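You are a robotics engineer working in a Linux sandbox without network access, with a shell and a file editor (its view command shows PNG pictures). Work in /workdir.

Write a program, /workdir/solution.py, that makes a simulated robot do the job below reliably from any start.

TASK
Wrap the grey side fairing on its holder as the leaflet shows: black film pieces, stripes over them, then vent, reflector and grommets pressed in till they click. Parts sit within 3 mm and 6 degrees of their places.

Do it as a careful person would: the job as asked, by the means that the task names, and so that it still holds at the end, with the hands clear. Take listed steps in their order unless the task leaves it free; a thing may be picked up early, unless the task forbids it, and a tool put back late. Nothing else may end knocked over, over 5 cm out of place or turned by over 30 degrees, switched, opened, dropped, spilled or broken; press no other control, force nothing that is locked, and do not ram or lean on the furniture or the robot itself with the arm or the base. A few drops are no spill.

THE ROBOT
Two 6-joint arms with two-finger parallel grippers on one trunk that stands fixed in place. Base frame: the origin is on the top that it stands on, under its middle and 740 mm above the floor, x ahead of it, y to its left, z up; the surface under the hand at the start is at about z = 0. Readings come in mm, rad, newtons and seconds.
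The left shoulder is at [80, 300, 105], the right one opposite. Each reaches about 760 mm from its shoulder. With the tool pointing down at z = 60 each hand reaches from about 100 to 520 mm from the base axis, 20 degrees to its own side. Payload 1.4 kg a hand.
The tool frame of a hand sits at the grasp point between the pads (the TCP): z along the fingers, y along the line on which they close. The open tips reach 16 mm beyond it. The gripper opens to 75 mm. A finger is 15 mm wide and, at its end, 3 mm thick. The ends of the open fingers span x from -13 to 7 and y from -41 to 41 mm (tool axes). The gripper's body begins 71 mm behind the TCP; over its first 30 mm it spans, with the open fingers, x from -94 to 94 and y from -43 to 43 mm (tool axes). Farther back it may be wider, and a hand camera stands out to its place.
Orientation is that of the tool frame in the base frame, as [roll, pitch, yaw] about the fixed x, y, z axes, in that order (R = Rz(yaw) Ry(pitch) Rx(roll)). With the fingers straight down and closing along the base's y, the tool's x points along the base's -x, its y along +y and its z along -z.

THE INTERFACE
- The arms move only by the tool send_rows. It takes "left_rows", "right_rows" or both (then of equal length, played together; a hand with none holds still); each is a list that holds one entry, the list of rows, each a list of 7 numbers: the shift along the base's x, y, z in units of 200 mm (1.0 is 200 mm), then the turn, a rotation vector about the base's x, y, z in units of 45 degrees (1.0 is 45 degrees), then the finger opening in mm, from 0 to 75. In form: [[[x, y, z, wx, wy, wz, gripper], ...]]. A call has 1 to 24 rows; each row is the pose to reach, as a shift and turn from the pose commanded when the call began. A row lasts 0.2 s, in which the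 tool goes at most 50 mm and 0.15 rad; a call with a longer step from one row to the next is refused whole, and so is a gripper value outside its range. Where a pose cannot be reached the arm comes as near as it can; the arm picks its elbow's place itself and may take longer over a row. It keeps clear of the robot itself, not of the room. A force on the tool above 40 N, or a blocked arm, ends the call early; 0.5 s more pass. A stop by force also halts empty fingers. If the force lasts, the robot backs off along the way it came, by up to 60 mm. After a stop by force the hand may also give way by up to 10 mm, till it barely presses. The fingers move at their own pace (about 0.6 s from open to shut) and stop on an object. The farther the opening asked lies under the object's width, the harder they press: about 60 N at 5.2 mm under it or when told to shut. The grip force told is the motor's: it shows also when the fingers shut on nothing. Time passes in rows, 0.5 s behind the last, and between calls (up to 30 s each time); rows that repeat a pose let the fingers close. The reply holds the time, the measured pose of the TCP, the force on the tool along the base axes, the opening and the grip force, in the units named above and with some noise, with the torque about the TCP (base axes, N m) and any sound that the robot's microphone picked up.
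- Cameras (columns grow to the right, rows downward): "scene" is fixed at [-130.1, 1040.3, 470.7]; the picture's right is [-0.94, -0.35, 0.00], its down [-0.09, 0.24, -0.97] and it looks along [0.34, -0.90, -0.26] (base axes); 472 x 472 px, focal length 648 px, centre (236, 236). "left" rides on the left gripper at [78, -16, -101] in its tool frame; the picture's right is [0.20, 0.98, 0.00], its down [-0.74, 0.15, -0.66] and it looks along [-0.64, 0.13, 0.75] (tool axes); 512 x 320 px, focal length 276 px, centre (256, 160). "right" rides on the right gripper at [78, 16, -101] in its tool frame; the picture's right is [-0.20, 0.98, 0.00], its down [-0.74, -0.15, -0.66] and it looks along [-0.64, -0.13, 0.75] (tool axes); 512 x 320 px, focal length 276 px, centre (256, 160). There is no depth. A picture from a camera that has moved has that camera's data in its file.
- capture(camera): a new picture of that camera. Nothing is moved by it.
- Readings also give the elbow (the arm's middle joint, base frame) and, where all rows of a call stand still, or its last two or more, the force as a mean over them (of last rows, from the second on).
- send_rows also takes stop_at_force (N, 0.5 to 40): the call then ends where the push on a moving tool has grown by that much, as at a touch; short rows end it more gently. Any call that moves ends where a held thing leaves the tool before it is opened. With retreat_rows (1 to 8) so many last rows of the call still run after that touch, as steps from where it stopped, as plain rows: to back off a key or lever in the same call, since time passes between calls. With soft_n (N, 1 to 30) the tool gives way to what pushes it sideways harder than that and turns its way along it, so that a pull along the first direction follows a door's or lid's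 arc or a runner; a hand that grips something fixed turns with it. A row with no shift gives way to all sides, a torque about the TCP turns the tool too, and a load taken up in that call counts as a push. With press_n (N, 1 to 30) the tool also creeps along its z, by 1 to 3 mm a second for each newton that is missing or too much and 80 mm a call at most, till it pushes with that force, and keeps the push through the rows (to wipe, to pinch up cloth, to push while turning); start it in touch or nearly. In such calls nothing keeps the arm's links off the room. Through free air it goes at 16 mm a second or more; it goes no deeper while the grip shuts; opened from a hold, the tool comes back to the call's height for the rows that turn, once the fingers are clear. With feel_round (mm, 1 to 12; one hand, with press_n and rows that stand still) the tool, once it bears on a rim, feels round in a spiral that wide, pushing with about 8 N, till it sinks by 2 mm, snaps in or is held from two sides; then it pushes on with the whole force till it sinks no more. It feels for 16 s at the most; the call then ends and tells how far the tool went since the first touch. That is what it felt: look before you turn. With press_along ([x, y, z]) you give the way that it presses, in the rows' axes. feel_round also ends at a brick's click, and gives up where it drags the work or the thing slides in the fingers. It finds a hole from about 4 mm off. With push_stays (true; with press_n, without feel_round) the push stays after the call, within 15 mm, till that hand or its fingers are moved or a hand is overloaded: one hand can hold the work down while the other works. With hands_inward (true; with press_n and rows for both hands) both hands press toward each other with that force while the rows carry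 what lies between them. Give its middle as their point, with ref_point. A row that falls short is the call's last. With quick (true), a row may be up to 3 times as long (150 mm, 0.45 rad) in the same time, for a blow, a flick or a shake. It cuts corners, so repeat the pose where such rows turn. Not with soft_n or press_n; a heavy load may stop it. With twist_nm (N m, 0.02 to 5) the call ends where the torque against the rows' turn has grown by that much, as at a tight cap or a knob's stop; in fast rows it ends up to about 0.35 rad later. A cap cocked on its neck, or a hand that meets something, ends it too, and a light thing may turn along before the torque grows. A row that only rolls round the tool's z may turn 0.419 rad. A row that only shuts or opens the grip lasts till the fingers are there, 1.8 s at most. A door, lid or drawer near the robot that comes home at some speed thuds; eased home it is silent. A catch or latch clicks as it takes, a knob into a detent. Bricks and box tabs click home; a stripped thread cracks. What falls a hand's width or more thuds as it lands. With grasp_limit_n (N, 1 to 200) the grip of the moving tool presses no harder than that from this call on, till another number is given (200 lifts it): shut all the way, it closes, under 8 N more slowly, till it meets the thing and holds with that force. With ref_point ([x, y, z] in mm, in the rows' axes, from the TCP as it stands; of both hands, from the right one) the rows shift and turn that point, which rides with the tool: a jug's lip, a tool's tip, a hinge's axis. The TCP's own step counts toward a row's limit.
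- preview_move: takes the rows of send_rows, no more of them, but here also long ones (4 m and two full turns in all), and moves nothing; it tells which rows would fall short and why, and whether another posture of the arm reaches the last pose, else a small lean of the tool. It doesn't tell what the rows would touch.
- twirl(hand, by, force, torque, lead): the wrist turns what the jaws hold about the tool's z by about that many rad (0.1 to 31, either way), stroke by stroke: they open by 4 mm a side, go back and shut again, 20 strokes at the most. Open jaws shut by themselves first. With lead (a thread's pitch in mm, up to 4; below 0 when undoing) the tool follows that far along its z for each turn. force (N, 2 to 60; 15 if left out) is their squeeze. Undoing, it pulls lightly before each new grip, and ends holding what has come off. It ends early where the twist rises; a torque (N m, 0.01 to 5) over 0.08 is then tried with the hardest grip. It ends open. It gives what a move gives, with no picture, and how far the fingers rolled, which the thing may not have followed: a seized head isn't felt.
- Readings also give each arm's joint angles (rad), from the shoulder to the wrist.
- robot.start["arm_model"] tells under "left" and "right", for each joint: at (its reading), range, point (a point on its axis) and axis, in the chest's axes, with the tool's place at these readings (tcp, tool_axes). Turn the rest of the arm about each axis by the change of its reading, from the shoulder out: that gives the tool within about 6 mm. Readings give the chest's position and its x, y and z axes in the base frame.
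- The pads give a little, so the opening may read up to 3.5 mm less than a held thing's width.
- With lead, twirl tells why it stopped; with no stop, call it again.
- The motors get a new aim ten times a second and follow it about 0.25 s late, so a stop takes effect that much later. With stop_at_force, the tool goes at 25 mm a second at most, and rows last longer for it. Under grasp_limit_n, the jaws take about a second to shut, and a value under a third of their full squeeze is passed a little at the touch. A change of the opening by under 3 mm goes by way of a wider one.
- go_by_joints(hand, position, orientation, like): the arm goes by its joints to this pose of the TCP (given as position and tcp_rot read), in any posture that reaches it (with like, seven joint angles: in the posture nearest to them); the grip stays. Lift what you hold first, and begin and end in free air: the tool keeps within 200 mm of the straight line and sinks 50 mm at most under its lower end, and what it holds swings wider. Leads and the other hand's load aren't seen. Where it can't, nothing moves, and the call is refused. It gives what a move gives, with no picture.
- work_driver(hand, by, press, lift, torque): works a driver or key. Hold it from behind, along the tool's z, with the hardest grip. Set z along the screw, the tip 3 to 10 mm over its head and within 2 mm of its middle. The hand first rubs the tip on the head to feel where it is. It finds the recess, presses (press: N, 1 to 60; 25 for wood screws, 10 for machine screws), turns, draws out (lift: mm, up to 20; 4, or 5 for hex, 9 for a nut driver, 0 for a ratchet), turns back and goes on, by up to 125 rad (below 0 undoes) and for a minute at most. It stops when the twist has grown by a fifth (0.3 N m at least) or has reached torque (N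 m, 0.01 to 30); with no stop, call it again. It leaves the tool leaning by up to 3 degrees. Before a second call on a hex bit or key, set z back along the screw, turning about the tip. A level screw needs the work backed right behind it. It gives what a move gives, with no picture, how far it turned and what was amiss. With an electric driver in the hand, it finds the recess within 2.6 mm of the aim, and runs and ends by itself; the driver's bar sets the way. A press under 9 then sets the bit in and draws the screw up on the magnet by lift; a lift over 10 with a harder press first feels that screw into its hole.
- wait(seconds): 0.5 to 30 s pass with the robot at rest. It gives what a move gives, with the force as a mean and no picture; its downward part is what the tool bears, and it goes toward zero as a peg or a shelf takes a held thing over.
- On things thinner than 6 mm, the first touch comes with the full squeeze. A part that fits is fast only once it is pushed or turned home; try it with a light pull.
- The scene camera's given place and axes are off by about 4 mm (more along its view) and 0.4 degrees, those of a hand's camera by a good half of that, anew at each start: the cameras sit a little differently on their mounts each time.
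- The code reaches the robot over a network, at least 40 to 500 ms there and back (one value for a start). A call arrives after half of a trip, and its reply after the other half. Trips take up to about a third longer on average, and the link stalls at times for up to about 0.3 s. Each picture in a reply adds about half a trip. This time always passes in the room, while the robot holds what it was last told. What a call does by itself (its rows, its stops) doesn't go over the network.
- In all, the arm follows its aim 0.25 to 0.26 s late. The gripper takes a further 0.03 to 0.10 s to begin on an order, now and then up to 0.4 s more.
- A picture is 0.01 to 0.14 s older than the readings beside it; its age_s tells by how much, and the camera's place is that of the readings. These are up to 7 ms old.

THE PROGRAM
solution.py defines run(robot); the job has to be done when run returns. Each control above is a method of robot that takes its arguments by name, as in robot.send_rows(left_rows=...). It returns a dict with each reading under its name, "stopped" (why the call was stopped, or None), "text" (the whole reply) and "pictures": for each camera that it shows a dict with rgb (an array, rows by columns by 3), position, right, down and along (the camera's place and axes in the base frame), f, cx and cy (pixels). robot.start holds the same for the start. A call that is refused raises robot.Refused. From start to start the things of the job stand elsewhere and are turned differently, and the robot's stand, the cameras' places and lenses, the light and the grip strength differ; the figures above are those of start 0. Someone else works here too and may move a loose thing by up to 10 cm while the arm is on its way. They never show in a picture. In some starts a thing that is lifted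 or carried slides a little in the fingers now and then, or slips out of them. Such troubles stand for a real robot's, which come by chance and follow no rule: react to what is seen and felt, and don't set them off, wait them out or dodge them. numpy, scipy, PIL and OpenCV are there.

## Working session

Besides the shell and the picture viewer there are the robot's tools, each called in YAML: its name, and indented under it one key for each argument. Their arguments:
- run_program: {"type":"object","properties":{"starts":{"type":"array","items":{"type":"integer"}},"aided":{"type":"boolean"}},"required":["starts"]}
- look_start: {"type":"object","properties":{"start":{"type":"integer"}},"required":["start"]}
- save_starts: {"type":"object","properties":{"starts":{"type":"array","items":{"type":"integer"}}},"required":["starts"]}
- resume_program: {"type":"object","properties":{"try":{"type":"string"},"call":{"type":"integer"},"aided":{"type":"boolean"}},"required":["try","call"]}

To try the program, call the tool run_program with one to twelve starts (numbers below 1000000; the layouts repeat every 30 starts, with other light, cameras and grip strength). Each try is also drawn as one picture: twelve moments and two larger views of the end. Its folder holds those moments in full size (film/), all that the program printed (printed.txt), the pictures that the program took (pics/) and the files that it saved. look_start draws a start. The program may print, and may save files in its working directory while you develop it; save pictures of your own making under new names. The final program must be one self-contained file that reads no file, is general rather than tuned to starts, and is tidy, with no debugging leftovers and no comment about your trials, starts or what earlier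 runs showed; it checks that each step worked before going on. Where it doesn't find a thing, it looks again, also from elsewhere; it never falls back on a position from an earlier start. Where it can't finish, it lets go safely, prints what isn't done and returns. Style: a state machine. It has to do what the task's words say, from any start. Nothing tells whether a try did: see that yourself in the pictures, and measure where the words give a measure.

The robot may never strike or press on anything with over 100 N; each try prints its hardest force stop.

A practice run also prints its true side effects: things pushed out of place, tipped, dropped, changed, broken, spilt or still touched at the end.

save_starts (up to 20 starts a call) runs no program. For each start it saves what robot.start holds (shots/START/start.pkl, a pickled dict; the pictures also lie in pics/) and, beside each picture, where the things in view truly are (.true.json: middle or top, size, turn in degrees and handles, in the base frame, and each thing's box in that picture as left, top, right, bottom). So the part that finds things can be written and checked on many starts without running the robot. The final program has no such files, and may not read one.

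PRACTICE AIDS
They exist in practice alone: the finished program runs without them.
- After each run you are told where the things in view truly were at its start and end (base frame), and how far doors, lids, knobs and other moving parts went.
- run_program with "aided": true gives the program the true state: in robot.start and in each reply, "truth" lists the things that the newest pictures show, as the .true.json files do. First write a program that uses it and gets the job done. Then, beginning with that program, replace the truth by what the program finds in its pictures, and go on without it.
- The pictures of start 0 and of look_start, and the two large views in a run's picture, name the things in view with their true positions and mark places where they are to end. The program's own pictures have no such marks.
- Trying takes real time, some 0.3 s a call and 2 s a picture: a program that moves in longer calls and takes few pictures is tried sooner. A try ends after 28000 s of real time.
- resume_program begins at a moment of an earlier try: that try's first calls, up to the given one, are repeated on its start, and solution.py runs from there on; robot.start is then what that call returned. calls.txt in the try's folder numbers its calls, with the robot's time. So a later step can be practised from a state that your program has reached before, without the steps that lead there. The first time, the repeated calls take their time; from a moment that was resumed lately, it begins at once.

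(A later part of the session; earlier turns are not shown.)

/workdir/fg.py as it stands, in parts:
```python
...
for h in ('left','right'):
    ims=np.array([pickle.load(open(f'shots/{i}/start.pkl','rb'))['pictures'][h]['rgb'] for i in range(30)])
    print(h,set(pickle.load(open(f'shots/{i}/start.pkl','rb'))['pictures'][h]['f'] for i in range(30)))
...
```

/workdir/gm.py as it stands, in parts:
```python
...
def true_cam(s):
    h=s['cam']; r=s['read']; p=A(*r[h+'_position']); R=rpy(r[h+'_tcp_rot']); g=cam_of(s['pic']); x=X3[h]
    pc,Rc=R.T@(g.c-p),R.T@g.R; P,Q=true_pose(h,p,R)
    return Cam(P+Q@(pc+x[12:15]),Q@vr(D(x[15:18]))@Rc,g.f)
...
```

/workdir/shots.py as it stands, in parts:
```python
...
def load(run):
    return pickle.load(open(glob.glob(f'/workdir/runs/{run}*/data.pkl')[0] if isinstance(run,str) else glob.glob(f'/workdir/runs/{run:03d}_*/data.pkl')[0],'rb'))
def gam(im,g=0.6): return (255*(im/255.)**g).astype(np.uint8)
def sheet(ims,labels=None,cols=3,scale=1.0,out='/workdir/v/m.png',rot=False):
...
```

```bash
mkdir -p /workdir/src; cd /workdir/src; cat > a_head.py <<'E'
"""Wraps the grey side fairing: four black films, two stripes, then vent, reflector and grommets.

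The job is a state machine (class Job, at the end). Everything is found with the hand cameras by
fitting shape models to edges in the pictures; the fits to the fairing also calibrate the arms.
Lengths are in mm, angles in rad, poses are 4 x 4 matrices in the base frame. A tool pose has
its origin between the fingertips.
"""
import itertools

import cv2
import numpy as np
from scipy.spatial.transform import Rotation

# ---------------------------------------------------------------------------------- geometry

X, Y, Z = np.eye(3)
deg = np.radians


def vec(*values):
    return np.array(values, float)


def norm(v):
    return np.linalg.norm(v, axis=-1)


def unit(v):
    return v / np.maximum(norm(v), 1e-9)[..., None]


def shift(p):
    p = np.asarray(p, float)
    pose = np.tile(np.eye(4), p.shape[:-1] + (1, 1))
    pose[..., :3, 3] = p
    return pose


def turn(axis, angle=1.0):
    """Pose(s) turned by angle about axis; without an angle, axis is a rotation vector."""
    w = np.asarray(angle, float)[..., None] * axis
    pose = shift(np.zeros(w.shape))
    pose[..., :3, :3] = Rotation.from_rotvec(w.reshape(-1, 3)).as_matrix().reshape(w.shape + (3,))
    return pose


def frame(origin, x, z):
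    """Pose(s) with this z axis and an x axis as near to x as can be."""
    origin, x, z = np.broadcast_arrays(origin, x, unit(z))
    y = unit(np.cross(z, x))
    pose = shift(origin)
    pose[..., :3, :3] = np.stack([np.cross(y, z), y, z], -1)
    return pose


def place(pose):
    return pose[..., :3, 3]


def rotvec(pose):
    r = pose[..., :3, :3]
    return Rotation.from_matrix(r.reshape(-1, 3, 3)).as_rotvec().reshape(r.shape[:-1])


def inv(pose):
    return np.linalg.inv(pose)


def apply(pose, points):
    """Points, given in the frame of the pose(s), in the frame outside it."""
    moved = points @ np.swapaxes(pose[..., :3, :3], -1, -2)
    return moved + (place(pose) if np.ndim(points) == 1 else place(pose)[..., None, :])


def nudge(step):
    """The small pose with this shift and rotation vector."""
    return shift(step[..., :3]) @ turn(step[..., 3:])


def step_of(pose):
    return np.concatenate([place(pose), rotvec(pose)], -1)


def spaced(a, b, spacing, least=1):
    """Evenly spaced fractions of the way from a to b, without the start."""
    count = max(least, int(np.ceil(norm(np.subtract(b, a)) / spacing)))
    return np.arange(1, count + 1) / count


def between(a, b, fractions):
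    """Poses on the straight way from pose a to pose b."""
    poses = turn(rotvec(b @ inv(a)), fractions) @ a
    poses[..., :3, 3] = place(a) + np.asarray(fractions)[..., None] * (place(b) - place(a))
    return poses


def grid(*axes):
    """All combinations of the values, as one flat array for each axis."""
    return [a.ravel() for a in np.meshgrid(*axes, indexing='ij')]


def corners(low, high):
    return np.array(list(itertools.product(*zip(low, high))), float)


def sides(polygon):
    return zip(polygon, np.roll(polygon, -1, 0))


class Solid:
    """A convex body, given by its planes (outward normal, offset)."""

    def __init__(self, planes):
        self.planes = np.asarray(planes, float)

    @classmethod
    def box(cls, low, high):
        return cls(np.c_[np.vstack([np.eye(3), -np.eye(3)]), np.r_[high, np.negative(low)]])

    def at(self, pose):
        normals = self.planes[:, :3] @ pose[:3, :3].T
        return Solid(np.c_[normals, self.planes[:, 3] + normals @ place(pose)])

    def distance(self, points):
        return (points @ self.planes[:, :3].T - self.planes[:, 3]).max(-1)

    def hides(self, points, eye, slack=0.4):
        """Which points lie behind the body, seen from eye."""
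        out = points @ self.planes[:, :3].T - self.planes[:, 3] + slack
        rate = (eye - points) @ self.planes[:, :3].T
        cross = -out / np.where(abs(rate) < 1e-9, 1e-9, rate)
        enter = np.where(rate < 0, cross, 0).max(-1)
        leave = np.where(rate >= 0, cross, 1).min(-1)
        return np.maximum(enter, 0) < np.minimum(leave, 1)


E
cat > b_arm.py <<'E'
# --------------------------------------------------------------------------- shape of an arm

SIDE = {'left': 1, 'right': -1}
JOINT_AXES = (Z, Y, Y, Y, X, Z)
JOINT_LOW = vec(-2.58, -1.535, 0.40, -1.535, -1.535, -2.059)
JOINT_HIGH = vec(2.58, 2.059, 3.054, 1.535, 1.535, 2.059)
LINKS = np.array([(20, 0, 0), (0, 0, 264.03), (-60.03, 0, 245), (0, 0, 74.04), (0, 0, 0)], float)
WRIST_TO_TIP = vec(44, 0, 182.28)
TIP_TO_TCP = shift([0, 0, -16])
LINK_MASSES = ((1, 1.4, (0, 0, 132)), (2, 1.0, (-30, 0, 122)), (3, 0.45, (0, 0, 37)),
               (4, 0.4, (0, 0, 0)), (5, 0.7, (15, 0, 70)))
# Balls (link, x, y, z, radius) that cover the arm behind the gripper.
ARM_BALLS = np.array([(1, 0, 0, 90, 48), (1, 0, 0, 150, 48), (1, 0, 0, 210, 52), (2, -15, 0, 0, 68),
                      (2, -60, 0, 50, 52), (2, -60, 0, 105, 44), (2, -60, 0, 155, 42),
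                      (2, -60, 0, 200, 42), (3, 0, 0, 0, 50), (3, -62, 0, 66, 54),
                      (5, 0, 0, -5, 40), (5, 0, 0, 28, 38), (5, 0, 0, 60, 38)], float)
# Cuts through a finger: z, its two ends in x and its thickness.
FINGER = np.array([(0, -4, 4, 1.6), (-8, -10.5, 4.5, 3.2), (-16, -17, 5, 5), (-26, -25, 5, 7.2),
                   (-36, -33, 5, 10.5), (-51, -48, 5, 18.5), (-61, -65, 5, 25),
                   (-68, -90, 5, 28), (-82, -93, 5, 28)])
GRIPPER_BODY = ((-93, -44, -102), (5, 44, -80))


def shoulder(hand):
    return vec(60, 300 * SIDE[hand], 105)


def link_poses(hand, q):
    """Poses of the six links and, last, of the tool, for joint angles q[..., 6]."""
    poses = [shift(shoulder(hand)) @ turn(Z, q[..., 0])]
    for joint in range(1, 6):
        poses.append(poses[-1] @ shift(LINKS[joint - 1]) @ turn(JOINT_AXES[joint], q[..., joint]))
    return poses + [poses[-1] @ shift(WRIST_TO_TIP)]


def joints_for(hand, tool):
    """Joint angles that put the tool at the pose(s); out of reach, the elbow is past its limit."""
    wrist = apply(tool, -WRIST_TO_TIP) - shoulder(hand)
    swing = np.arctan2(wrist[..., 1], wrist[..., 0])
    m = turn(Z, -swing) @ tool
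    pitch = (np.arctan2(m[..., 0, 2], m[..., 2, 2]) + 1) % (2 * np.pi) - 1
    out = norm(wrist[..., :2]) - LINKS[0, 0] - LINKS[3, 2] * np.sin(pitch)
    up = wrist[..., 2] - LINKS[3, 2] * np.cos(pitch)
    upper, fore = norm(LINKS[1:3])
    bend = np.arccos(np.clip((out ** 2 + up ** 2 - upper ** 2 - fore ** 2) / (2 * upper * fore), -1, 1))
    lift = np.arctan2(out, up) - np.arctan2(fore * np.sin(bend), upper + fore * np.cos(bend))
    elbow = bend - np.arctan2(LINKS[2, 0], LINKS[2, 2])
    return np.stack([swing, lift, elbow, pitch - lift - elbow, np.arcsin(np.clip(-m[..., 1, 2], -1, 1)),
                     np.arctan2(m[..., 1, 0], m[..., 1, 1])], -1)


def joint_room(q):
    return np.minimum(q - JOINT_LOW, JOINT_HIGH - q).min(-1)


def gravity_torques(hand, q):
    poses = link_poses(hand, q)
    torques = np.zeros(q.shape)
    for link, mass, centre in LINK_MASSES:
        centre = apply(poses[link], vec(*centre))
        for joint in range(1, link + 1):
            moment = np.cross(centre - place(poses[joint]), -9.81e-3 * mass * Z)
            torques[..., joint] += (moment * (poses[joint][..., :3, :3] @ JOINT_AXES[joint])).sum(-1)
    return torques


def finger_pieces(opening, cuts=len(FINGER)):
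    """Convex pieces (their corners, tool frame) of both fingers, from the tips back."""
    pieces = []
    for sign in (1, -1):
        rings = [[(x, sign * (opening / 2 + y), z) for x in (x0, x1) for y in (0, thick)]
                 for z, x0, x1, thick in FINGER[:cuts]]
        pieces += [np.array(a + b) for a, b in zip(rings, rings[1:])]
    return pieces


def gripper_balls(hand, opening):
    """Balls (x, y, z, radius; tool frame) on the gripper, with more room the farther from the tips."""
    balls = []
    for z in (0, -4, -9, -16, -25, -36, -48, -60, -68, -80):
        x0, x1, thick = (np.interp(-z, -FINGER[:, 0], FINGER[:, k]) for k in (1, 2, 3))
        for x in np.linspace(x0, x1, 2 + int((x1 - x0) / 24)):
            balls += [(x, sign * (opening / 2 + y), z, -0.07 * z) for sign in (1, -1) for y in (0, thick)]
    balls += [(x, y, -92, 16) for x in (-86, -57, -29, 0) for y in (-36, 0, 36)]
    side = SIDE[hand]
    return np.array(balls + [(81, -16 * side, -122, 24), (45, -12 * side, -126, 14), (10, -6 * side, -128, 14)])


E
cat > c_see.py <<'E'
# ---------------------------------------------------------------------------------- pictures

WIDTH, HEIGHT = 512, 320
WOOD = vec(1.22, 1.04, 0.74)
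# What marks an edge: weights on the rise, from inside to outside, of brightness, warmth and redness.
DARK = [(3.3, 0, 0)] * 2
BRIGHT = [(-3.3, 0, 0)] * 2
CREASE = [(9, 0, 0), (-9, 0, 0)]
GREY = [(0, 3.5, 0)] * 2
WOODEN = [(0, -3.5, 0)] * 2
FINGER_EDGE = [(3.3, 0, 0), (0, 3.5, 0)]
RED = [(0, 0, -1.5)] * 2
TEAL = [(0, 0, 1.8)] * 2
ORANGE = [(0, -1.2, 0)] * 2


def sample(image, pixels):
    """The image at pixels[n, ..., 2]."""
    flat = (pixels.reshape(len(pixels), -1, 2) - 0.5).astype(np.float32)
    values = cv2.remap(image, flat[..., 0], flat[..., 1], cv2.INTER_LINEAR, borderMode=cv2.BORDER_REPLICATE)
    return values.reshape(pixels.shape[:-1] + image.shape[2:])


def fill(image, polygon, value=1):
    points = np.round((np.clip(polygon, -4000, 4000) - 0.5) * 8).astype(np.int32)
    cv2.fillConvexPoly(image, cv2.convexHull(points), value, cv2.LINE_8, 3)


def wood_colour(rgb):
    """Colour of the bench in this picture, or None if too little of it shows."""
    pixels = cv2.blur(rgb, (3, 3))[::3, ::3].reshape(-1, 3) + 3.0
    warm, red = np.log(pixels[:, 0] / pixels[:, 2]), np.log(pixels[:, 0] / pixels[:, 1])
    wood = (warm > 0.34) & (warm < 0.75) & (red > 0.08) & (red < 0.36) & (pixels[:, 1] > 30)
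    return np.median(pixels[wood], 0) if wood.mean() > 0.05 else None


class View:
    """A picture as brightness (the bench is 1), warmth and redness, with its camera's pose."""

    def __init__(self, rgb, wood, focal, camera):
        r, g, b = cv2.split((rgb * (WOOD / wood)).astype(np.float32))
        self.layers = np.dstack([(r + g + b) / 3, cv2.GaussianBlur(r - b, (0, 0), 0.6),
                                 cv2.GaussianBlur(r - g, (0, 0), 0.6)])
        self.focal, self.camera = focal, camera
        self.covered = np.zeros((HEIGHT, WIDTH), np.uint8)

    @property
    def eye(self):
        return place(self.camera)

    def depth(self, points):
        return (points - self.eye) @ self.camera[:3, 2]

    def project(self, points):
        p = (points - self.eye) @ self.camera[:3, :3]
        return p[..., :2] / np.maximum(p[..., 2:], 1) * self.focal + (WIDTH / 2, HEIGHT / 2)

    def ray(self, pixels):
        flat = (pixels - vec(WIDTH / 2, HEIGHT / 2)) / self.focal
        return unit(flat @ self.camera[:3, :2].T + self.camera[:3, 2])

    def on_level(self, pixels, z):
        ray = self.ray(pixels)
        return self.eye + ray * (z - self.eye[2]) / np.minimum(ray[..., 2:], -1e-3)

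    def shows(self, points, border=3):
        """Which points are in the picture and not behind the robot."""
        pixels = self.project(points)
        inside = ((pixels > border) & (pixels < (WIDTH - border, HEIGHT - border))).all(-1)
        column, row = np.moveaxis(np.where(inside[..., None], pixels, 0).astype(int), -1, 0)
        return inside & (self.depth(points) > 20) & (self.covered[row, column] == 0)

    def cover(self, pieces, grow):
        mask = np.zeros_like(self.covered)
        for piece in pieces:
            if self.depth(piece).max() > 10:
                fill(mask, self.project(piece))
        self.covered |= cv2.dilate(mask, np.ones((2 * grow + 1,) * 2, np.uint8))

    def colours(self, pixels=None):
        """Brightness, and warmth and redness relative to it, at the pixels or in the whole picture."""
        smooth = cv2.GaussianBlur(self.layers, (0, 0), 0.8)
        light, warm, red = np.moveaxis(smooth if pixels is None else sample(smooth, pixels), -1, 0)
        return light, warm / (light + 0.1), red / (light + 0.1)


class Edges:
    """Points on a model's edges, each with its direction, the way out and the kind of its contrast."""

    def __init__(self, points, along, outward, kinds):
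        self.points, self.along, self.outward = points, along, outward
        self.kinds = np.broadcast_to(kinds, (len(points), 2, 3))

    def __getitem__(self, chosen):
        return Edges(self.points[chosen], self.along[chosen], self.outward[chosen], self.kinds[chosen])

    def __len__(self):
        return len(self.points)

    @classmethod
    def join(cls, several):
        return cls(*(np.concatenate([getattr(e, name) for e in several])
                     for name in ('points', 'along', 'outward', 'kinds')))

    @classmethod
    def line(cls, a, b, kind, spacing, up=Z):
        """The edge from a to b of a face that lies on its left."""
        t = spaced(a, b, spacing, 2)[:-1, None]
        along = np.tile(unit(b - a), (len(t), 1))
        return cls(a + t * (b - a), along, unit(np.cross(along, up)), kind)

    @classmethod
    def polygon(cls, points, kind, spacing, up=Z):
        return cls.join([cls.line(a, b, kind, spacing, up) for a, b in sides(points)])

    @classmethod
    def circle(cls, centre, radius, kind, count=12):
        outward = apply(turn(Z, np.arange(count) * 2 * np.pi / count), X)
        return cls(centre + radius * outward, np.cross(Z, outward), outward, kind)

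    @classmethod
    def outline(cls, pieces, kinds, view, pose, spacing=2.5):
        """The silhouette of convex pieces at that pose, a point every few pixels."""
        flat = [view.project(apply(pose, piece)) for piece in pieces]
        hulls = [cv2.convexHull(u.astype(np.float32), returnPoints=False)[:, 0] for u in flat]
        eye = apply(inv(pose), view.eye)
        found = []
        for piece, u, hull, kind in zip(pieces, flat, hulls, kinds):
            following = np.roll(hull, -1)
            ends = np.r_[0, np.cumsum(norm(u[following] - u[hull]))]
            at = np.arange(spacing / 2, min(ends[-1], 3000), spacing)
            k = np.searchsorted(ends, at) - 1
            a, b = piece[hull[k]], piece[following[k]]
            points = a + ((at - ends[k]) / np.diff(ends)[k])[:, None] * (b - a)
            found.append(cls(points, unit(b - a), unit(np.cross(b - a, points - eye)), kind))
        edges = cls.join(found)
        pixel = np.median(norm(edges.points - eye)) / view.focal
        probe = view.project(apply(pose, edges.points + 1.5 * pixel * edges.outward))
        free = np.ones(len(edges), bool)
        for u, hull in zip(flat, hulls):
            a, side = u[hull], u[np.roll(hull, -1)] - u[hull]
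            off = probe[:, None] - a
            free &= (side[:, 0] * off[..., 1] - side[:, 1] * off[..., 0]).min(1) < 0
        return edges[free]

    def at(self, pose):
        r = pose[:3, :3].T
        return Edges(apply(pose, self.points), self.along @ r, self.outward @ r, self.kinds)

    def facing(self, eye):
        return (unit(eye - self.points) * self.outward).sum(-1)


def search_edges(view, edges, reach):
    """Looks across each edge for its contrast: the edge's normal in the picture, how many pixels
    out the contrast lies, and whether it was found."""
    pixels = view.project(edges.points)
    along = unit(view.project(edges.points + 0.5 * edges.along) - pixels)
    normal = along[:, ::-1] * (1, -1)
    normal *= np.sign(((view.project(edges.points + 0.5 * edges.outward) - pixels) * normal).sum(1))[:, None]
    offsets = np.arange(-reach - 1.5, reach + 1.6, 0.5)
    spots = pixels[:, None] + offsets[:, None] * normal[:, None]
    profile = sample(view.layers, spots[:, :, None] + vec(-1, 0, 1)[:, None] * along[:, None, None]).mean(2)
    rise, offsets = profile[:, 4:] - profile[:, :-4], offsets[2:-2]
    score = np.einsum('nsc,nkc->nsk', rise, edges.kinds).max(-1)
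    contrast = score / (0.5 * (profile[:, 4:, 0] + profile[:, :-4, 0]) + 0.15)
    peak = (score[:, 1:-1] >= score[:, :-2]) & (score[:, 1:-1] >= score[:, 2:])
    liking = np.minimum(contrast, 1.2 + 0.2 * contrast) * np.exp(-0.5 * (offsets / reach) ** 2)
    best = np.argmax(liking[:, 1:-1] * peak, 1) + 1
    rows = np.arange(len(best))
    before, here, after = (score[rows, best + k] for k in (-1, 0, 1))
    fine = 0.25 * (before - after) / np.minimum(before - 2 * here + after, -1e-6)
    return normal, offsets[best] + np.clip(fine, -0.5, 0.5), peak[rows, best - 1] & (contrast[rows, best] > 0.35)


class Fit:
    """Fits a model's pose to the edges in some views.

    edges_in(view, pose) gives the edges, in the model's frame, that the view should show. spread is
    how far the pose may stray from the first guess (shift and turn, model axes), and reaches are
    the search widths in pixels, one for each round.
    """

    def __init__(self, views, edges_in, pose, spread, reaches):
        guess, prior = pose, np.diag(1 / np.square(spread))
        self.pose, self.seen, self.found, self.info = pose, 0, 0, np.zeros((6, 6))
        for reach in reaches:
            rows = [self._measure(view, edges_in(view, self.pose), reach) for view in views]
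            slopes, misses, found = (np.concatenate(column) for column in zip(*rows))
            strayed, step = step_of(inv(guess) @ self.pose), np.zeros(6)
            for scale in (reach / 2, reach / 3, reach / 5, reach / 5):
                weights = found / (1 + ((misses - slopes @ step) / scale) ** 2) / max(0.6, reach / 3) ** 2
                self.info = (slopes.T * weights) @ slopes
                step = np.linalg.solve(self.info + prior, slopes.T @ (weights * misses) - prior @ strayed)
            self.pose = self.pose @ nudge(step)
            self.seen, self.found = len(found), int((found & (abs(misses - slopes @ step) < 1)).sum())
        self.share = self.found / max(self.seen, 1)

    def _measure(self, view, edges, reach):
        edges = edges[view.shows(apply(self.pose, edges.points))]
        if not len(edges):
            return np.zeros((0, 6)), np.zeros(0), np.zeros(0, bool)
        placed = edges.at(self.pose)
        normal, misses, found = search_edges(view, placed, reach)
        pixels = view.project(placed.points)
        slope = np.stack([((view.project(placed.points + 0.1 * axis) - pixels) * normal).sum(1) / 0.1
                          for axis in self.pose[:3, :3].T], 1)
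        return np.c_[slope, np.cross(edges.points, slope)], misses, found


def match_plan(view, z, low, high, evidence, pattern, headings, cell=4.0):
    """Finds a pattern on the level z within an area: its best pose and how well it matches.

    evidence(light, warm, red) rates the picture's colours; pattern holds (polygon, weight) pairs,
    each drawn over the ones before it.
    """
    x, y = np.meshgrid(np.arange(low[0], high[0], cell), np.arange(low[1], high[1], cell))
    points = np.dstack([x, y, np.full(x.shape, z)])
    plan = (evidence(*view.colours(view.project(points))) * view.shows(points)).astype(np.float32)
    half = int(max(norm(polygon[:, :2]).max() for polygon, _ in pattern) / cell) + 1
    best = (None, -np.inf)
    for heading in headings:
        kernel = np.zeros((2 * half + 1,) * 2, np.float32)
        for polygon, weight in pattern:
            fill(kernel, apply(turn(Z, heading), polygon)[:, :2] / cell + half + 0.5, weight)
        score = cv2.filter2D(plan, -1, kernel / abs(kernel).sum(), borderType=cv2.BORDER_CONSTANT)
        spot = np.unravel_index(score.argmax(), score.shape)
        if score[spot] > best[1]:
            best = shift(points[spot] * (1, 1, 0)) @ turn(Z, heading), score[spot]
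    return best


E
cd ..; cat > build.py <<'E'
import glob,sys
src=''.join(open(f).read() for f in sorted(glob.glob('/workdir/src/*.py'))).rstrip()+'\n'
open('/workdir/core.py','w').write(src)
if len(sys.argv)>1:
    open('/workdir/solution.py','w').write(src if sys.argv[1]=='final' else src+'\n\n'+open('/workdir/hook.py').read()+('\n'+open(sys.argv[2]).read() if len(sys.argv)>2 else ''))
E
python3 build.py; cat > fing.py <<'E'
import core as K; from core import *; import pickle
from shots import load,sheet,gam
from scipy.optimize import least_squares
np.set_printoptions(precision=2,suppress=True,linewidth=200)
def tool_of(o,h):
    T=shift(o[h+'_position']); T[:3,:3]=Rotation.from_euler('xyz',o[h+'_tcp_rot']).as_matrix(); return T@inv(TIP_TO_TCP)
def cam(p): return frame(vec(*p['position']),vec(*p['right']),vec(*p['along']))
def fe(g):
    def f(view,pose):
        P=finger_pieces(g); e=Edges.outline(P,[FINGER_EDGE]*len(P),view,pose); return e[e.points[:,2]>-50]
    return f
def dr(rgb,view,e,sc=4,box=(130,70,390,230),col=(255,0,0)):
    z=cv2.resize(gam(rgb[box[1]:box[3],box[0]:box[2]],.6),None,fx=sc,fy=sc,interpolation=cv2.INTER_CUBIC)
    for u in (view.project(e)-box[:2])*sc-.5: cv2.circle(z,(int(u[0]*16),int(u[1]*16)),20,col,-1,cv2.LINE_AA,4)
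    return z
if __name__=='__main__':
    S=load(12)['shots']; out=[]
    for i in (0,2,4,5,7,9):
        s=S[i]; h=s['cam']; st=pickle.load(open('shots/3/start.pkl','rb')); M=inv(tool_of(st,h))@cam(st['pictures'][h])
        v=View(s['pic']['rgb'],wood_colour(s['pic']['rgb']),275.6,M); g=s['read'][h+'_opening']
        f=Fit([v],fe(g),np.eye(4),[2,2,2,.003,.003,.003],(8,5,3,2,2)); print(h,g,step_of(f.pose)*[1,1,1,57,57,57],f.share)
        out.append(dr(s['pic']['rgb'],v,apply(f.pose,fe(g)(v,f.pose).points),3.6))
    sheet(out,cols=2)
E
python3 fing.py
```

```text
left 75.0 [ 0.09 -1.07  0.1   0.11  0.02 -0.04] 0.5889830508474576
left 25.0 [ 1.5  -1.36 -2.91 -0.04  0.1  -0.11] 0.6566523605150214
left 0.0 [-0.73 -0.8  -2.64  0.03  0.06  0.01] 0.7032967032967034
right 75.0 [ 1.22 -1.53  2.62 -0.09  0.09  0.08] 0.5982905982905983
right 25.0 [ 2.96 -1.14 -0.2   0.19  0.05  0.05] 0.5495495495495496
right 0.0 [ 1.07 -1.66 -0.69 -0.04  0.04 -0.  ] 0.7126436781609196
```

View /workdir/v/m.png

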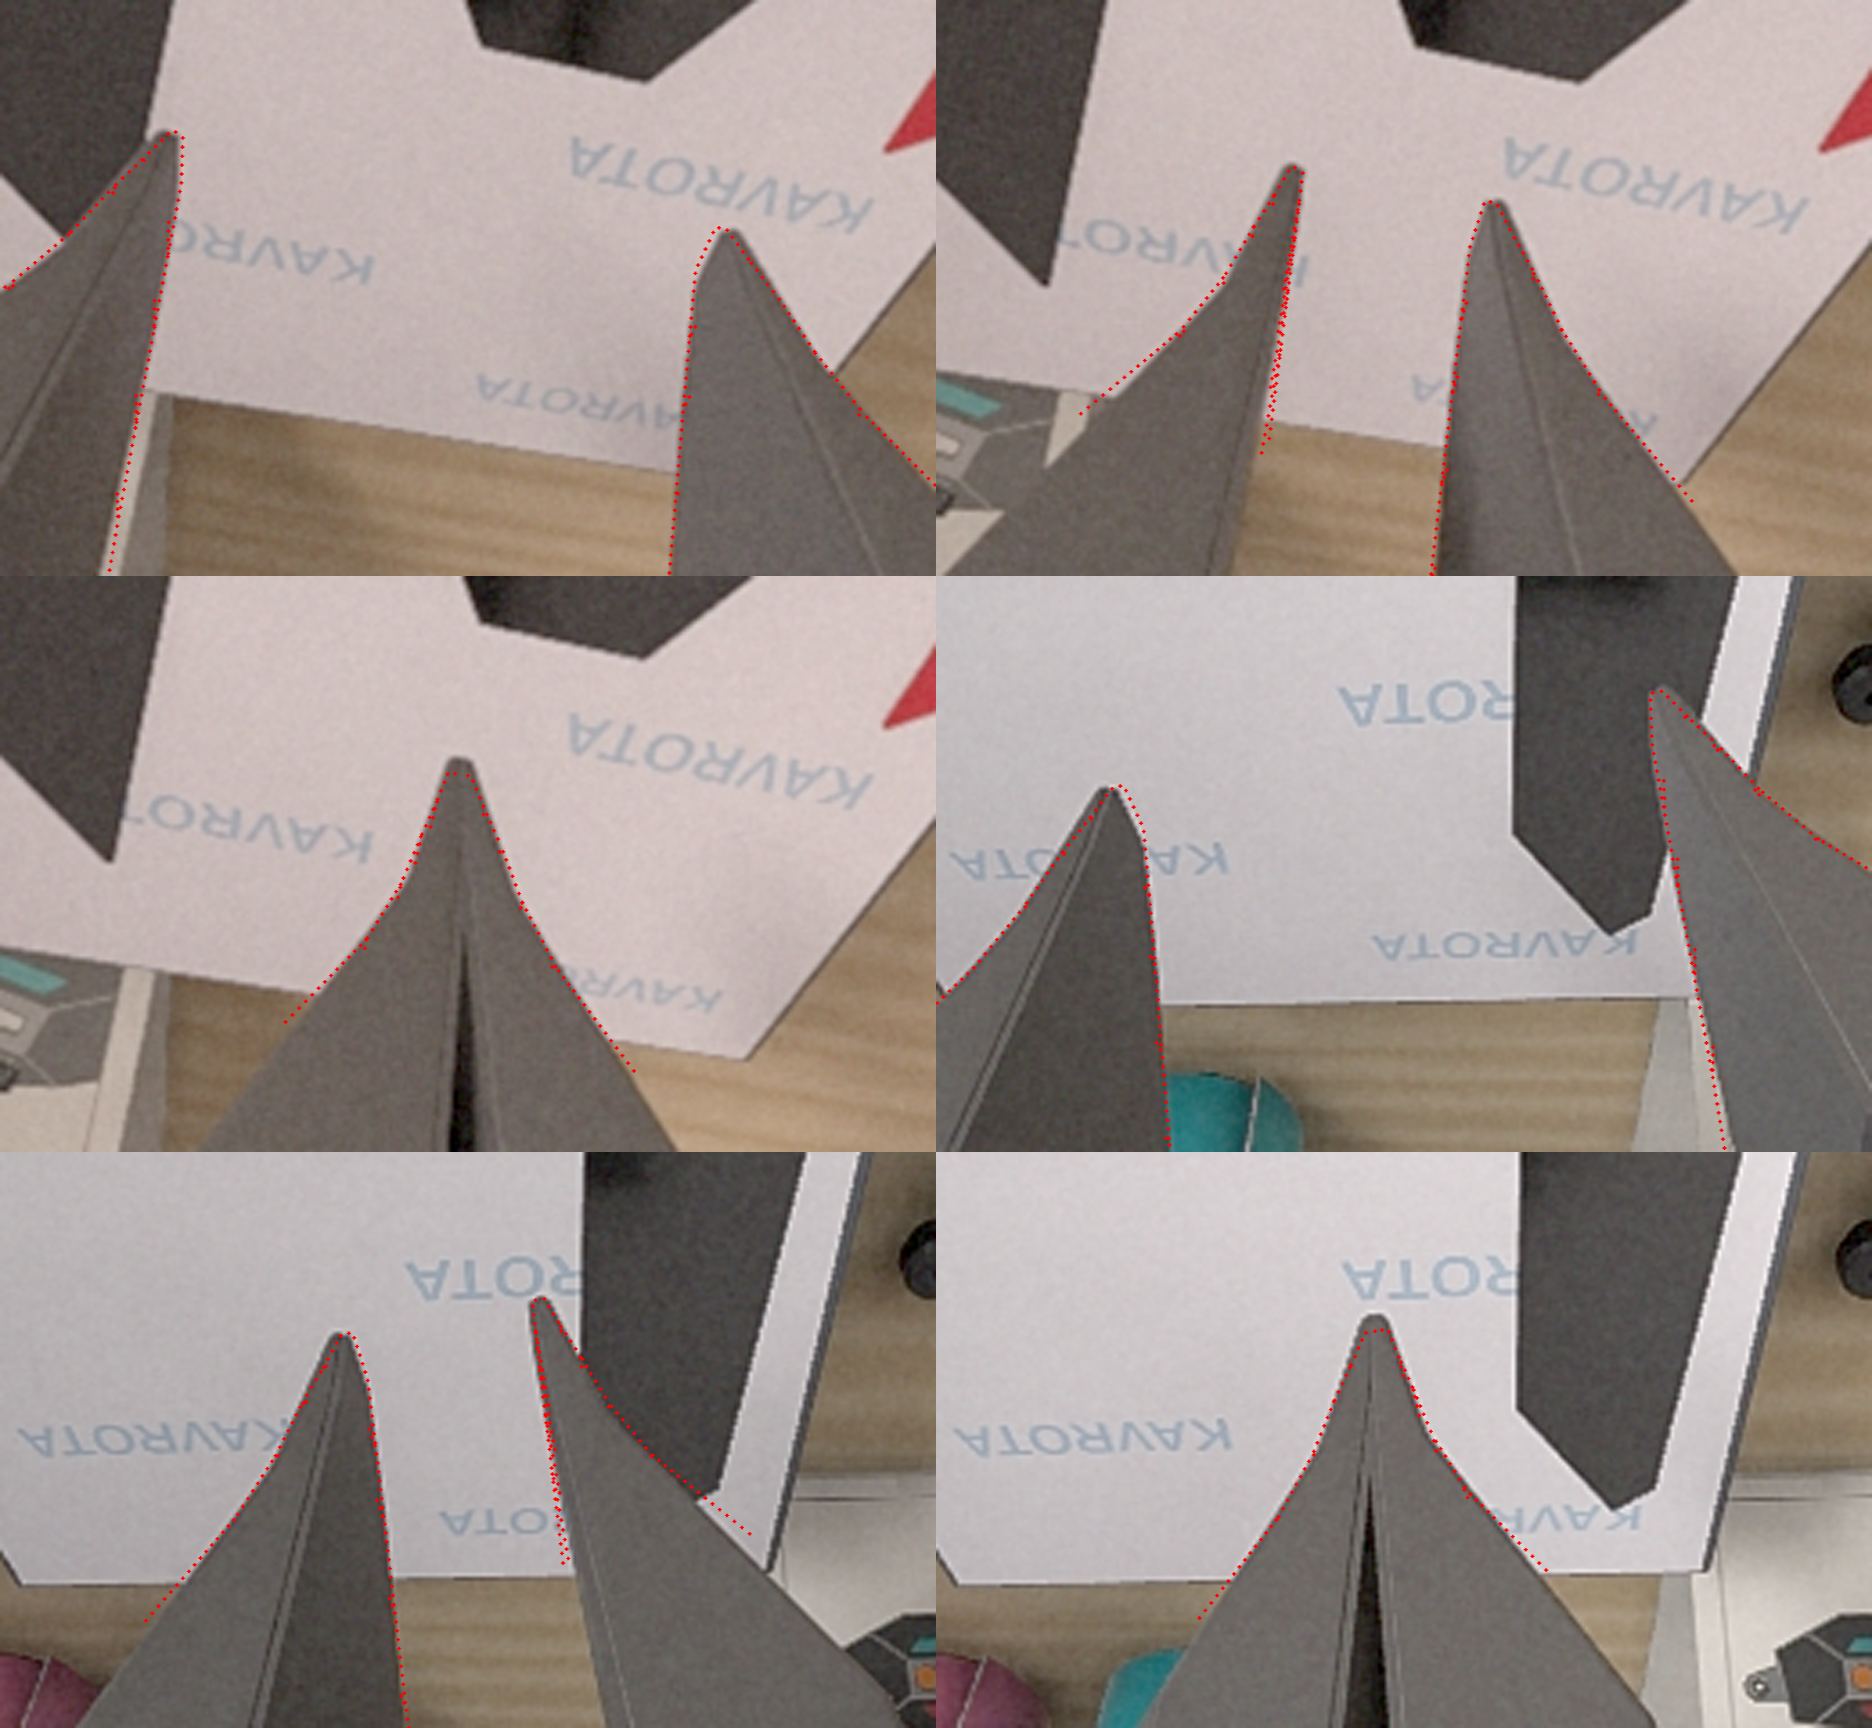

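```bash
cd /workdir; python3 - <<'E'
import re
s=open('src/b_arm.py').read()
s=s.replace('''# Cuts through a finger: z, its two ends in x and its thickness.
FINGER = np.array([(0, -4, 4, 1.6), (-8, -10.5, 4.5, 3.2), (-16, -17, 5, 5), (-26, -25, 5, 7.2),
                   (-36, -33, 5, 10.5), (-51, -48, 5, 18.5), (-61, -65, 5, 25),
                   (-68, -90, 5, 28), (-82, -93, 5, 28)])''','''# Cuts through a finger of the shut gripper: z, then from where to where it reaches in x and in y.
FINGER = np.array([(0, -4, 4, 0, 1.6), (-22, -22, 5, 0, 6.3), (-51, -48, 5, 0, 18.5), (-61, -65, 5, 0, 25), (-68, -90, 5, 0, 28), (-82, -93, 5, 0, 28)])''')
s=s.replace('''for x in (x0, x1) for y in (0, thick)]
                 for z, x0, x1, thick in FINGER[:cuts]]''','''for x in (x0, x1) for y in (y0, y1)]
                 for z, x0, x1, y0, y1 in FINGER]''').replace('def finger_pieces(opening, cuts=len(FINGER)):','def finger_pieces(opening):')
s=s.replace('''x0, x1, thick = (np.interp(-z, -FINGER[:, 0], FINGER[:, k]) for k in (1, 2, 3))''','''x0, x1, y0, y1 = (np.interp(-z, -FINGER[:, 0], column) for column in FINGER.T[1:])''').replace('for sign in (1, -1) for y in (0, thick)]','for sign in (1, -1) for y in (y0, y1)]')
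open('src/b_arm.py','w').write(s)
E
python3 build.py; cat > fing2.py <<'E'
from fing import *
data=[]
for i in range(30):
    st=pickle.load(open(f'shots/{i}/start.pkl','rb'))
    for h in SIDE:
        M=inv(tool_of(st,h))@cam(st['pictures'][h]); rgb=st['pictures'][h]['rgb']; w=wood_colour(rgb); vs=[View(rgb,w,275.6,M)]; vs[0].g=75; vs[0].rgb=rgb
        if i==3:
            for s in load(12)['shots'][:10]+load(7)['shots'][19:21]:
                if s['cam']==h: v=View(s['pic']['rgb'],w,275.6,M); v.g=s['read'][h+'_opening']; v.rgb=s['pic']['rgb']; vs.append(v)
        data.append([i,h,vs,np.eye(4),M])
ed=lambda v,p: fe(v.g)(v,p)
free=[(r,c) for r in range(3) for c in range(1,5)]+[(1,0)]
for it in range(7):
    J=[];r=[];W=[]
    for k,d in enumerate(data):
        f=Fit(d[2],ed,d[3],[3,3,3,.0001,.0001,.0001],(8,5,3,2) if it==0 else (2,2)); d[3]=f.pose
        for v in d[2]:
            e=ed(v,f.pose); e=e[v.shows(e.points)]; pl=e.at(f.pose); n,m,ok=search_edges(v,pl,3 if it<3 else 2); u=v.project(pl.points)
            sl=np.stack([((v.project(pl.points+.1*a)-u)*n).sum(1)/.1 for a in np.eye(3)],1)
            P=e.points; z=-K.FINGER[:,0]; B=np.stack([np.interp(-P[:,2],z,np.eye(len(z))[j]) for j in range(len(z))],1); C=B@K.FINGER
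            fx=(P[:,0]-C[:,1])/(C[:,2]-C[:,1]); sg=np.sign(P[:,1]+1e-9); fy=(abs(P[:,1])-v.g/2-C[:,3])/(C[:,4]-C[:,3])
            comp={0:sl[:,2],1:sl[:,0]*(1-fx),2:sl[:,0]*fx,3:sl[:,1]*sg*(1-fy),4:sl[:,1]*sg*fy}
            Jm=np.zeros((len(P),len(free)+3*len(data)))
            for j,(a,c) in enumerate(free): Jm[:,j]=B[:,a]*comp[c]
            Jm[:,len(free)+3*k:][:,:3]=sl; J.append(Jm[ok]); r.append(m[ok]); W.append(np.full(ok.sum(),1 if v is d[2][0] else 8))
    J=np.vstack(J); r=np.concatenate(r); w=np.concatenate(W)/(1+(r/(1.0 if it<3 else .4))**2)
    pr=np.r_[np.full(len(free),2.),np.full(3*len(data),5.)]; x0=np.r_[np.zeros(len(free)),np.concatenate([place(d[3]) for d in data])]
    x=np.linalg.solve((J.T*w)@J+np.diag(pr),J.T@(w*r)-pr*x0)
    for j,(a,c) in enumerate(free): K.FINGER[a,c]+=x[j]
    for k,d in enumerate(data): d[3]=d[3]@shift(x[len(free)+3*k:][:3])
    print(it,np.median(abs(r)))
print(K.FINGER.round(1).tolist())
for h in SIDE:
    T=np.array([place(d[3]) for d in data if d[1]==h]); G=np.array([place(d[4]) for d in data if d[1]==h]); print(h,T.mean(0),T.std(0),G.std(0),[np.corrcoef(T[:,j],G[:,j])[0,1].round(2) for j in range(3)],'start3',T[3])
out=[dr(v.rgb,v,apply(d[3],ed(v,d[3]).points),2.4) for d in data if d[0]==3 for v in d[2][1:6:2]]
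sheet(out,cols=3)
E
python3 fing2.py
```

```text
0 0.6904126662970511
1 0.34112180185816554
2 0.24591651015226357
3 0.2360539619021674
4 0.21881464450041604
5 0.2103220514880652
6 0.20354173502788875
[[0.0, -6.1, 5.6, 0.2, 3.1], [-21.3, -24.0, 5.7, 0.4, 5.4], [-51.0, -51.2, 6.3, 2.4, 16.7], [-61.0, -65.0, 5.0, 0.0, 25.0], [-68.0, -90.0, 5.0, 0.0, 28.0], [-82.0, -93.0, 5.0, 0.0, 28.0]]
left [ 0.11  0.47 -0.25] [1.73 1.34 1.56] [0.65 0.72 0.13] [np.float64(0.29), np.float64(0.22), np.float64(-0.13)] start3 [-0.57 -0.94 -1.41]
right [-0.11  0.11 -0.19] [2.17 1.67 1.68] [0.59 0.64 0.13] [np.float64(0.61), np.float64(0.53), np.float64(0.17)] start3 [ 0.51 -1.7   1.34]
```

View /workdir/v/m.png

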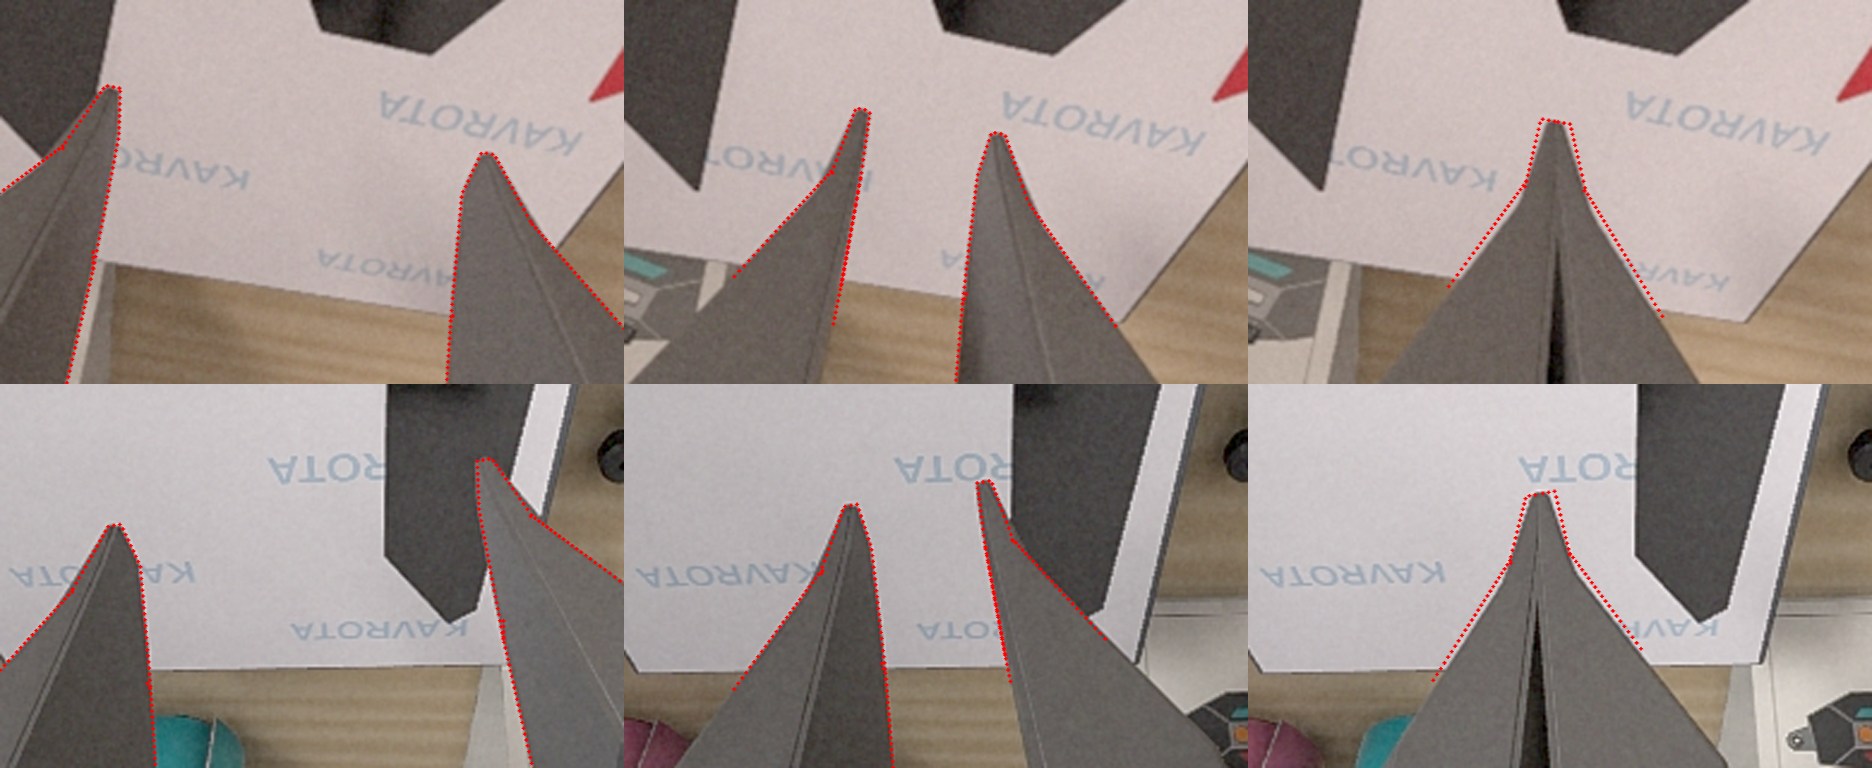

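```bash
cd /workdir; python3 - <<'E'
s=open('src/b_arm.py').read()
a=s.index('FINGER = '); b=s.index('GRIPPER_BODY')
s=s[:a]+'''FINGER = np.array([(0, -6, 5.6, 0.2, 3.1), (-21.3, -24, 5.7, 0.4, 5.4), (-51, -51, 6.3, 2.4, 16.7),
                   (-61, -66, 6, 2, 25), (-68, -90, 6, 0, 28), (-82, -93, 6, 0, 28)])
'''+s[b:]
open('src/b_arm.py','w').write(s)
E
cat > src/d_things.py <<'E'
# ---------------------------------------------------------------------- shapes of the things

# The fairing's frame: x from nose to tail, y away from the robot, z up from the bench.
TOP = np.array([(-58.6, -13.9, 42), (43.2, -13.9, 42), (43.2, 19.8, 42), (-58.6, 19.8, 42)])
RIM = np.array([(-136.2, 9.4, 25.0), (-95.9, -38.0, 33.8), (-86.4, -49.3, 30.0), (39.6, -57.1, 27.3),
                (74.8, -39.0, 33.5), (105.5, -23.2, 25.2), (95.2, 42.8, 28.0), (77.1, 45.2, 32.9),
                (-40.5, 61.1, 27.2), (-85.9, 36.5, 36.0)])
FOOT = RIM[[0, 2, 3, 5, 6, 8]] * (1, 1, 0) + (0, 0, 13)
FACETS = {'near': np.vstack([TOP[0], RIM[1:5], TOP[1]]), 'tail': np.vstack([TOP[1], RIM[4:8], TOP[2]]),
          'far': np.vstack([TOP[2], RIM[7:], TOP[3]]), 'nose': np.vstack([TOP[3], RIM[9], RIM[:2], TOP[0]])}
SLOT = np.array([(-50.4, -3.2, 42), (7.5, -7.2, 42), (7.5, 12.7, 42), (-50.4, 8.7, 42)])
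REFLECTOR_HOLE = vec(27.35, 2.77, 42)
LUG_HOLES = np.array([(29.4, 68.3, 24.1), (122.05, 10.5, 24.1), (-52.4, -68.0, 24.1)])
TRAY = np.array([(-1, -1, 0), (1, -1, 0), (1, 1, 0), (-1, 1, 0)]) * (148, 94, 0) + (0, 0, 20)


def plane_through(polygon):
    normal = unit(np.cross(polygon, np.roll(polygon, -1, 0)).sum(0))
    return np.r_[normal, normal @ polygon.mean(0)]


def wall(a, b):
    normal = unit(np.cross(b - a, Z))
    return np.r_[normal, normal @ a]


def inset(polygon, margin):
    walls = np.array([wall(a, b) for a, b in sides(polygon)])
    return np.array([np.r_[np.linalg.solve([u[:2], v[:2]], [u[3] - margin, v[3] - margin]), 0]
                     for u, v in zip(np.roll(walls, 1, 0), walls)])


FAIRING = Solid([plane_through(face) for face in (TOP, *FACETS.values())] + [wall(a, b) for a, b in sides(FOOT)])


class Film:
    """A film piece. Its frame lies in its middle, with x pointing away from the tab.

    target is its place on the fairing, on_liner its place on its hand's liner block.
    """

    def __init__(self, name, hand, facet, on_liner, kind=DARK, stripe=None):
        self.name, self.hand, self.facet, self.kind = name, hand, facet, kind
        plane = plane_through(FACETS[facet])
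        self.target = frame(FACETS[facet].mean(0), SIDE[hand] * X, plane[:3])
        if stripe is None:
            outline = inset(apply(inv(self.target), FACETS[facet]) * (1, 1, 0), 1.5)
            middle = (outline.min(0) + outline.max(0)) / 2
            self.outline, self.target = outline - middle, self.target @ shift(middle)
        else:
            x, y, length, slant = stripe
            self.target[:3, 3] = x, y, (plane[3] - plane[:2] @ (x, y)) / plane[2]
            self.outline = np.array([(u * (length - abs(slant)) / 2 + v * slant / 2, 6 * v, 0)
                                     for u, v in ((-1, -1), (1, -1), (1, 1), (-1, 1))])
        self.length = np.ptp(self.outline[:, 0])
        self.on_liner = shift([*on_liner, 70.5])

    def span(self, x):
        """From where to where in y the film reaches at x."""
        ys = [a[1] + (b[1] - a[1]) * (x - a[0]) / (b[0] - a[0]) for a, b in sides(self.outline)
              if (a[0] - x) * (b[0] - x) < 0]
        return min(ys), max(ys)


FILMS = [Film('long film', 'right', 'near', (-25, 73)),
         Film('tapered film', 'left', 'far', (-30, -74)),
         Film('pointed film', 'left', 'nose', (-69, 7)),
         Film('short film', 'right', 'tail', (-79, -7)),
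         Film('red stripe', 'left', 'far', (-68, 84), RED, (-5.1, 33.0, 80, -10)),
         Film('teal stripe', 'right', 'near', (-57, -83), TEAL, (-10.6, -27.15, 102, 10))]

# A liner block's frame: x from the edge with the tabs to the back, z up from the bench.
LINER = np.array([(-1, -1, 0), (1, -1, 0), (1, 1, 0), (-1, 1, 0)]) * (82, 103, 0) + (0, 0, 70)


E
python3 build.py; cat > blk.py <<'E'
from fing import *
from gm import true_cam
for f in FILMS: print(f.name,np.ptp(f.outline,axis=0),place(f.target),f.outline[:,:2].round(1).tolist())
S=load(7)['shots']; out=[]
for h,idx,c in (('right',(0,1,2),(459,-330,0)),('left',(23,24,25),(459,270,0))):
    for i in idx[:2]:
        s=S[i]; tc=true_cam(s); C=shift(tc.c); C[:3,:3]=tc.R; v=View(s['pic']['rgb'],wood_colour(s['pic']['rgb']),275.6,C)
        v.cover([apply(C@inv(frame(vec(78,-16*SIDE[h],-117),vec(.2*SIDE[h],.98,0),vec(-.64,.13*SIDE[h],.75))),p) for p in finger_pieces(s['read'][h+'_opening'])],6)
        E=Edges.join([Edges.polygon(LINER,BRIGHT,4)]+[Edges.polygon(f.outline,f.kind,3).at(f.on_liner) for f in FILMS if f.hand==h])
        f=Fit([v],lambda v,p:E,shift(c),[20,20,20,.1,.1,.1],(12,8,5,3,2,2)); print(h,step_of(f.pose),f.share,f.found)
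        sc=4; x,y=np.meshgrid(np.arange(-120,95,1/sc),np.arange(-115,115,1/sc)); im=gam(sample(s['pic']['rgb'],v.project(apply(f.pose,np.dstack([x,y,x*0+70.3])))),.7).copy()
        for p in E.points: cv2.circle(im,(int((p[0]+120)*sc),int((p[1]+115)*sc)),1,(0,255,0),-1)
        out.append(im)
sheet(out,cols=2)
E
python3 blk.py
```

```text
long film [165.87  42.61   0.  ] [-10.79 -35.49  34.67] [[47.4, -21.3], [82.9, 3.0], [74.9, 13.1], [-50.1, 21.3], [-82.9, 3.4], [-53.4, -21.3]]
tapered film [156.47  40.81   0.  ] [-4.79 40.42 34.61] [[47.5, -20.4], [78.2, 4.1], [-35.4, 20.4], [-78.2, -4.2], [-53.4, -20.4]]
pointed film [75.57 70.83  0.  ] [-96.97  -0.63  33.58] [[37.8, 19.6], [11.3, 35.4], [-37.8, 9.6], [1.4, -35.4], [37.8, -12.4]]
short film [61.37 80.88  0.  ] [74.28  3.2  33.63] [[30.7, 16.4], [-0.7, 40.4], [-30.7, 25.5], [-20.4, -38.3], [-3.3, -40.4], [30.7, -15.8]]
red stripe [80. 12.  0.] [-5.1  33.   37.27] [[-30.0, -6.0], [40.0, -6.0], [30.0, 6.0], [-40.0, 6.0]]
teal stripe [102.  12.   0.] [-10.6  -27.15  37.5 ] [[-51.0, -6.0], [41.0, -6.0], [51.0, 6.0], [-41.0, 6.0]]
right [ 458.5  -333.83   -7.19   -0.07    0.03   -0.  ] 0.6336206896551724 147
right [ 459.39 -328.43   -1.58   -0.01    0.02    0.  ] 0.6603053435114504 173
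left [460.93 266.29   2.14  -0.02  -0.01  -0.  ] 0.7872340425531915 185
left [461.94 267.33  -1.3   -0.    -0.03  -0.01] 0.9207920792079208 186
```

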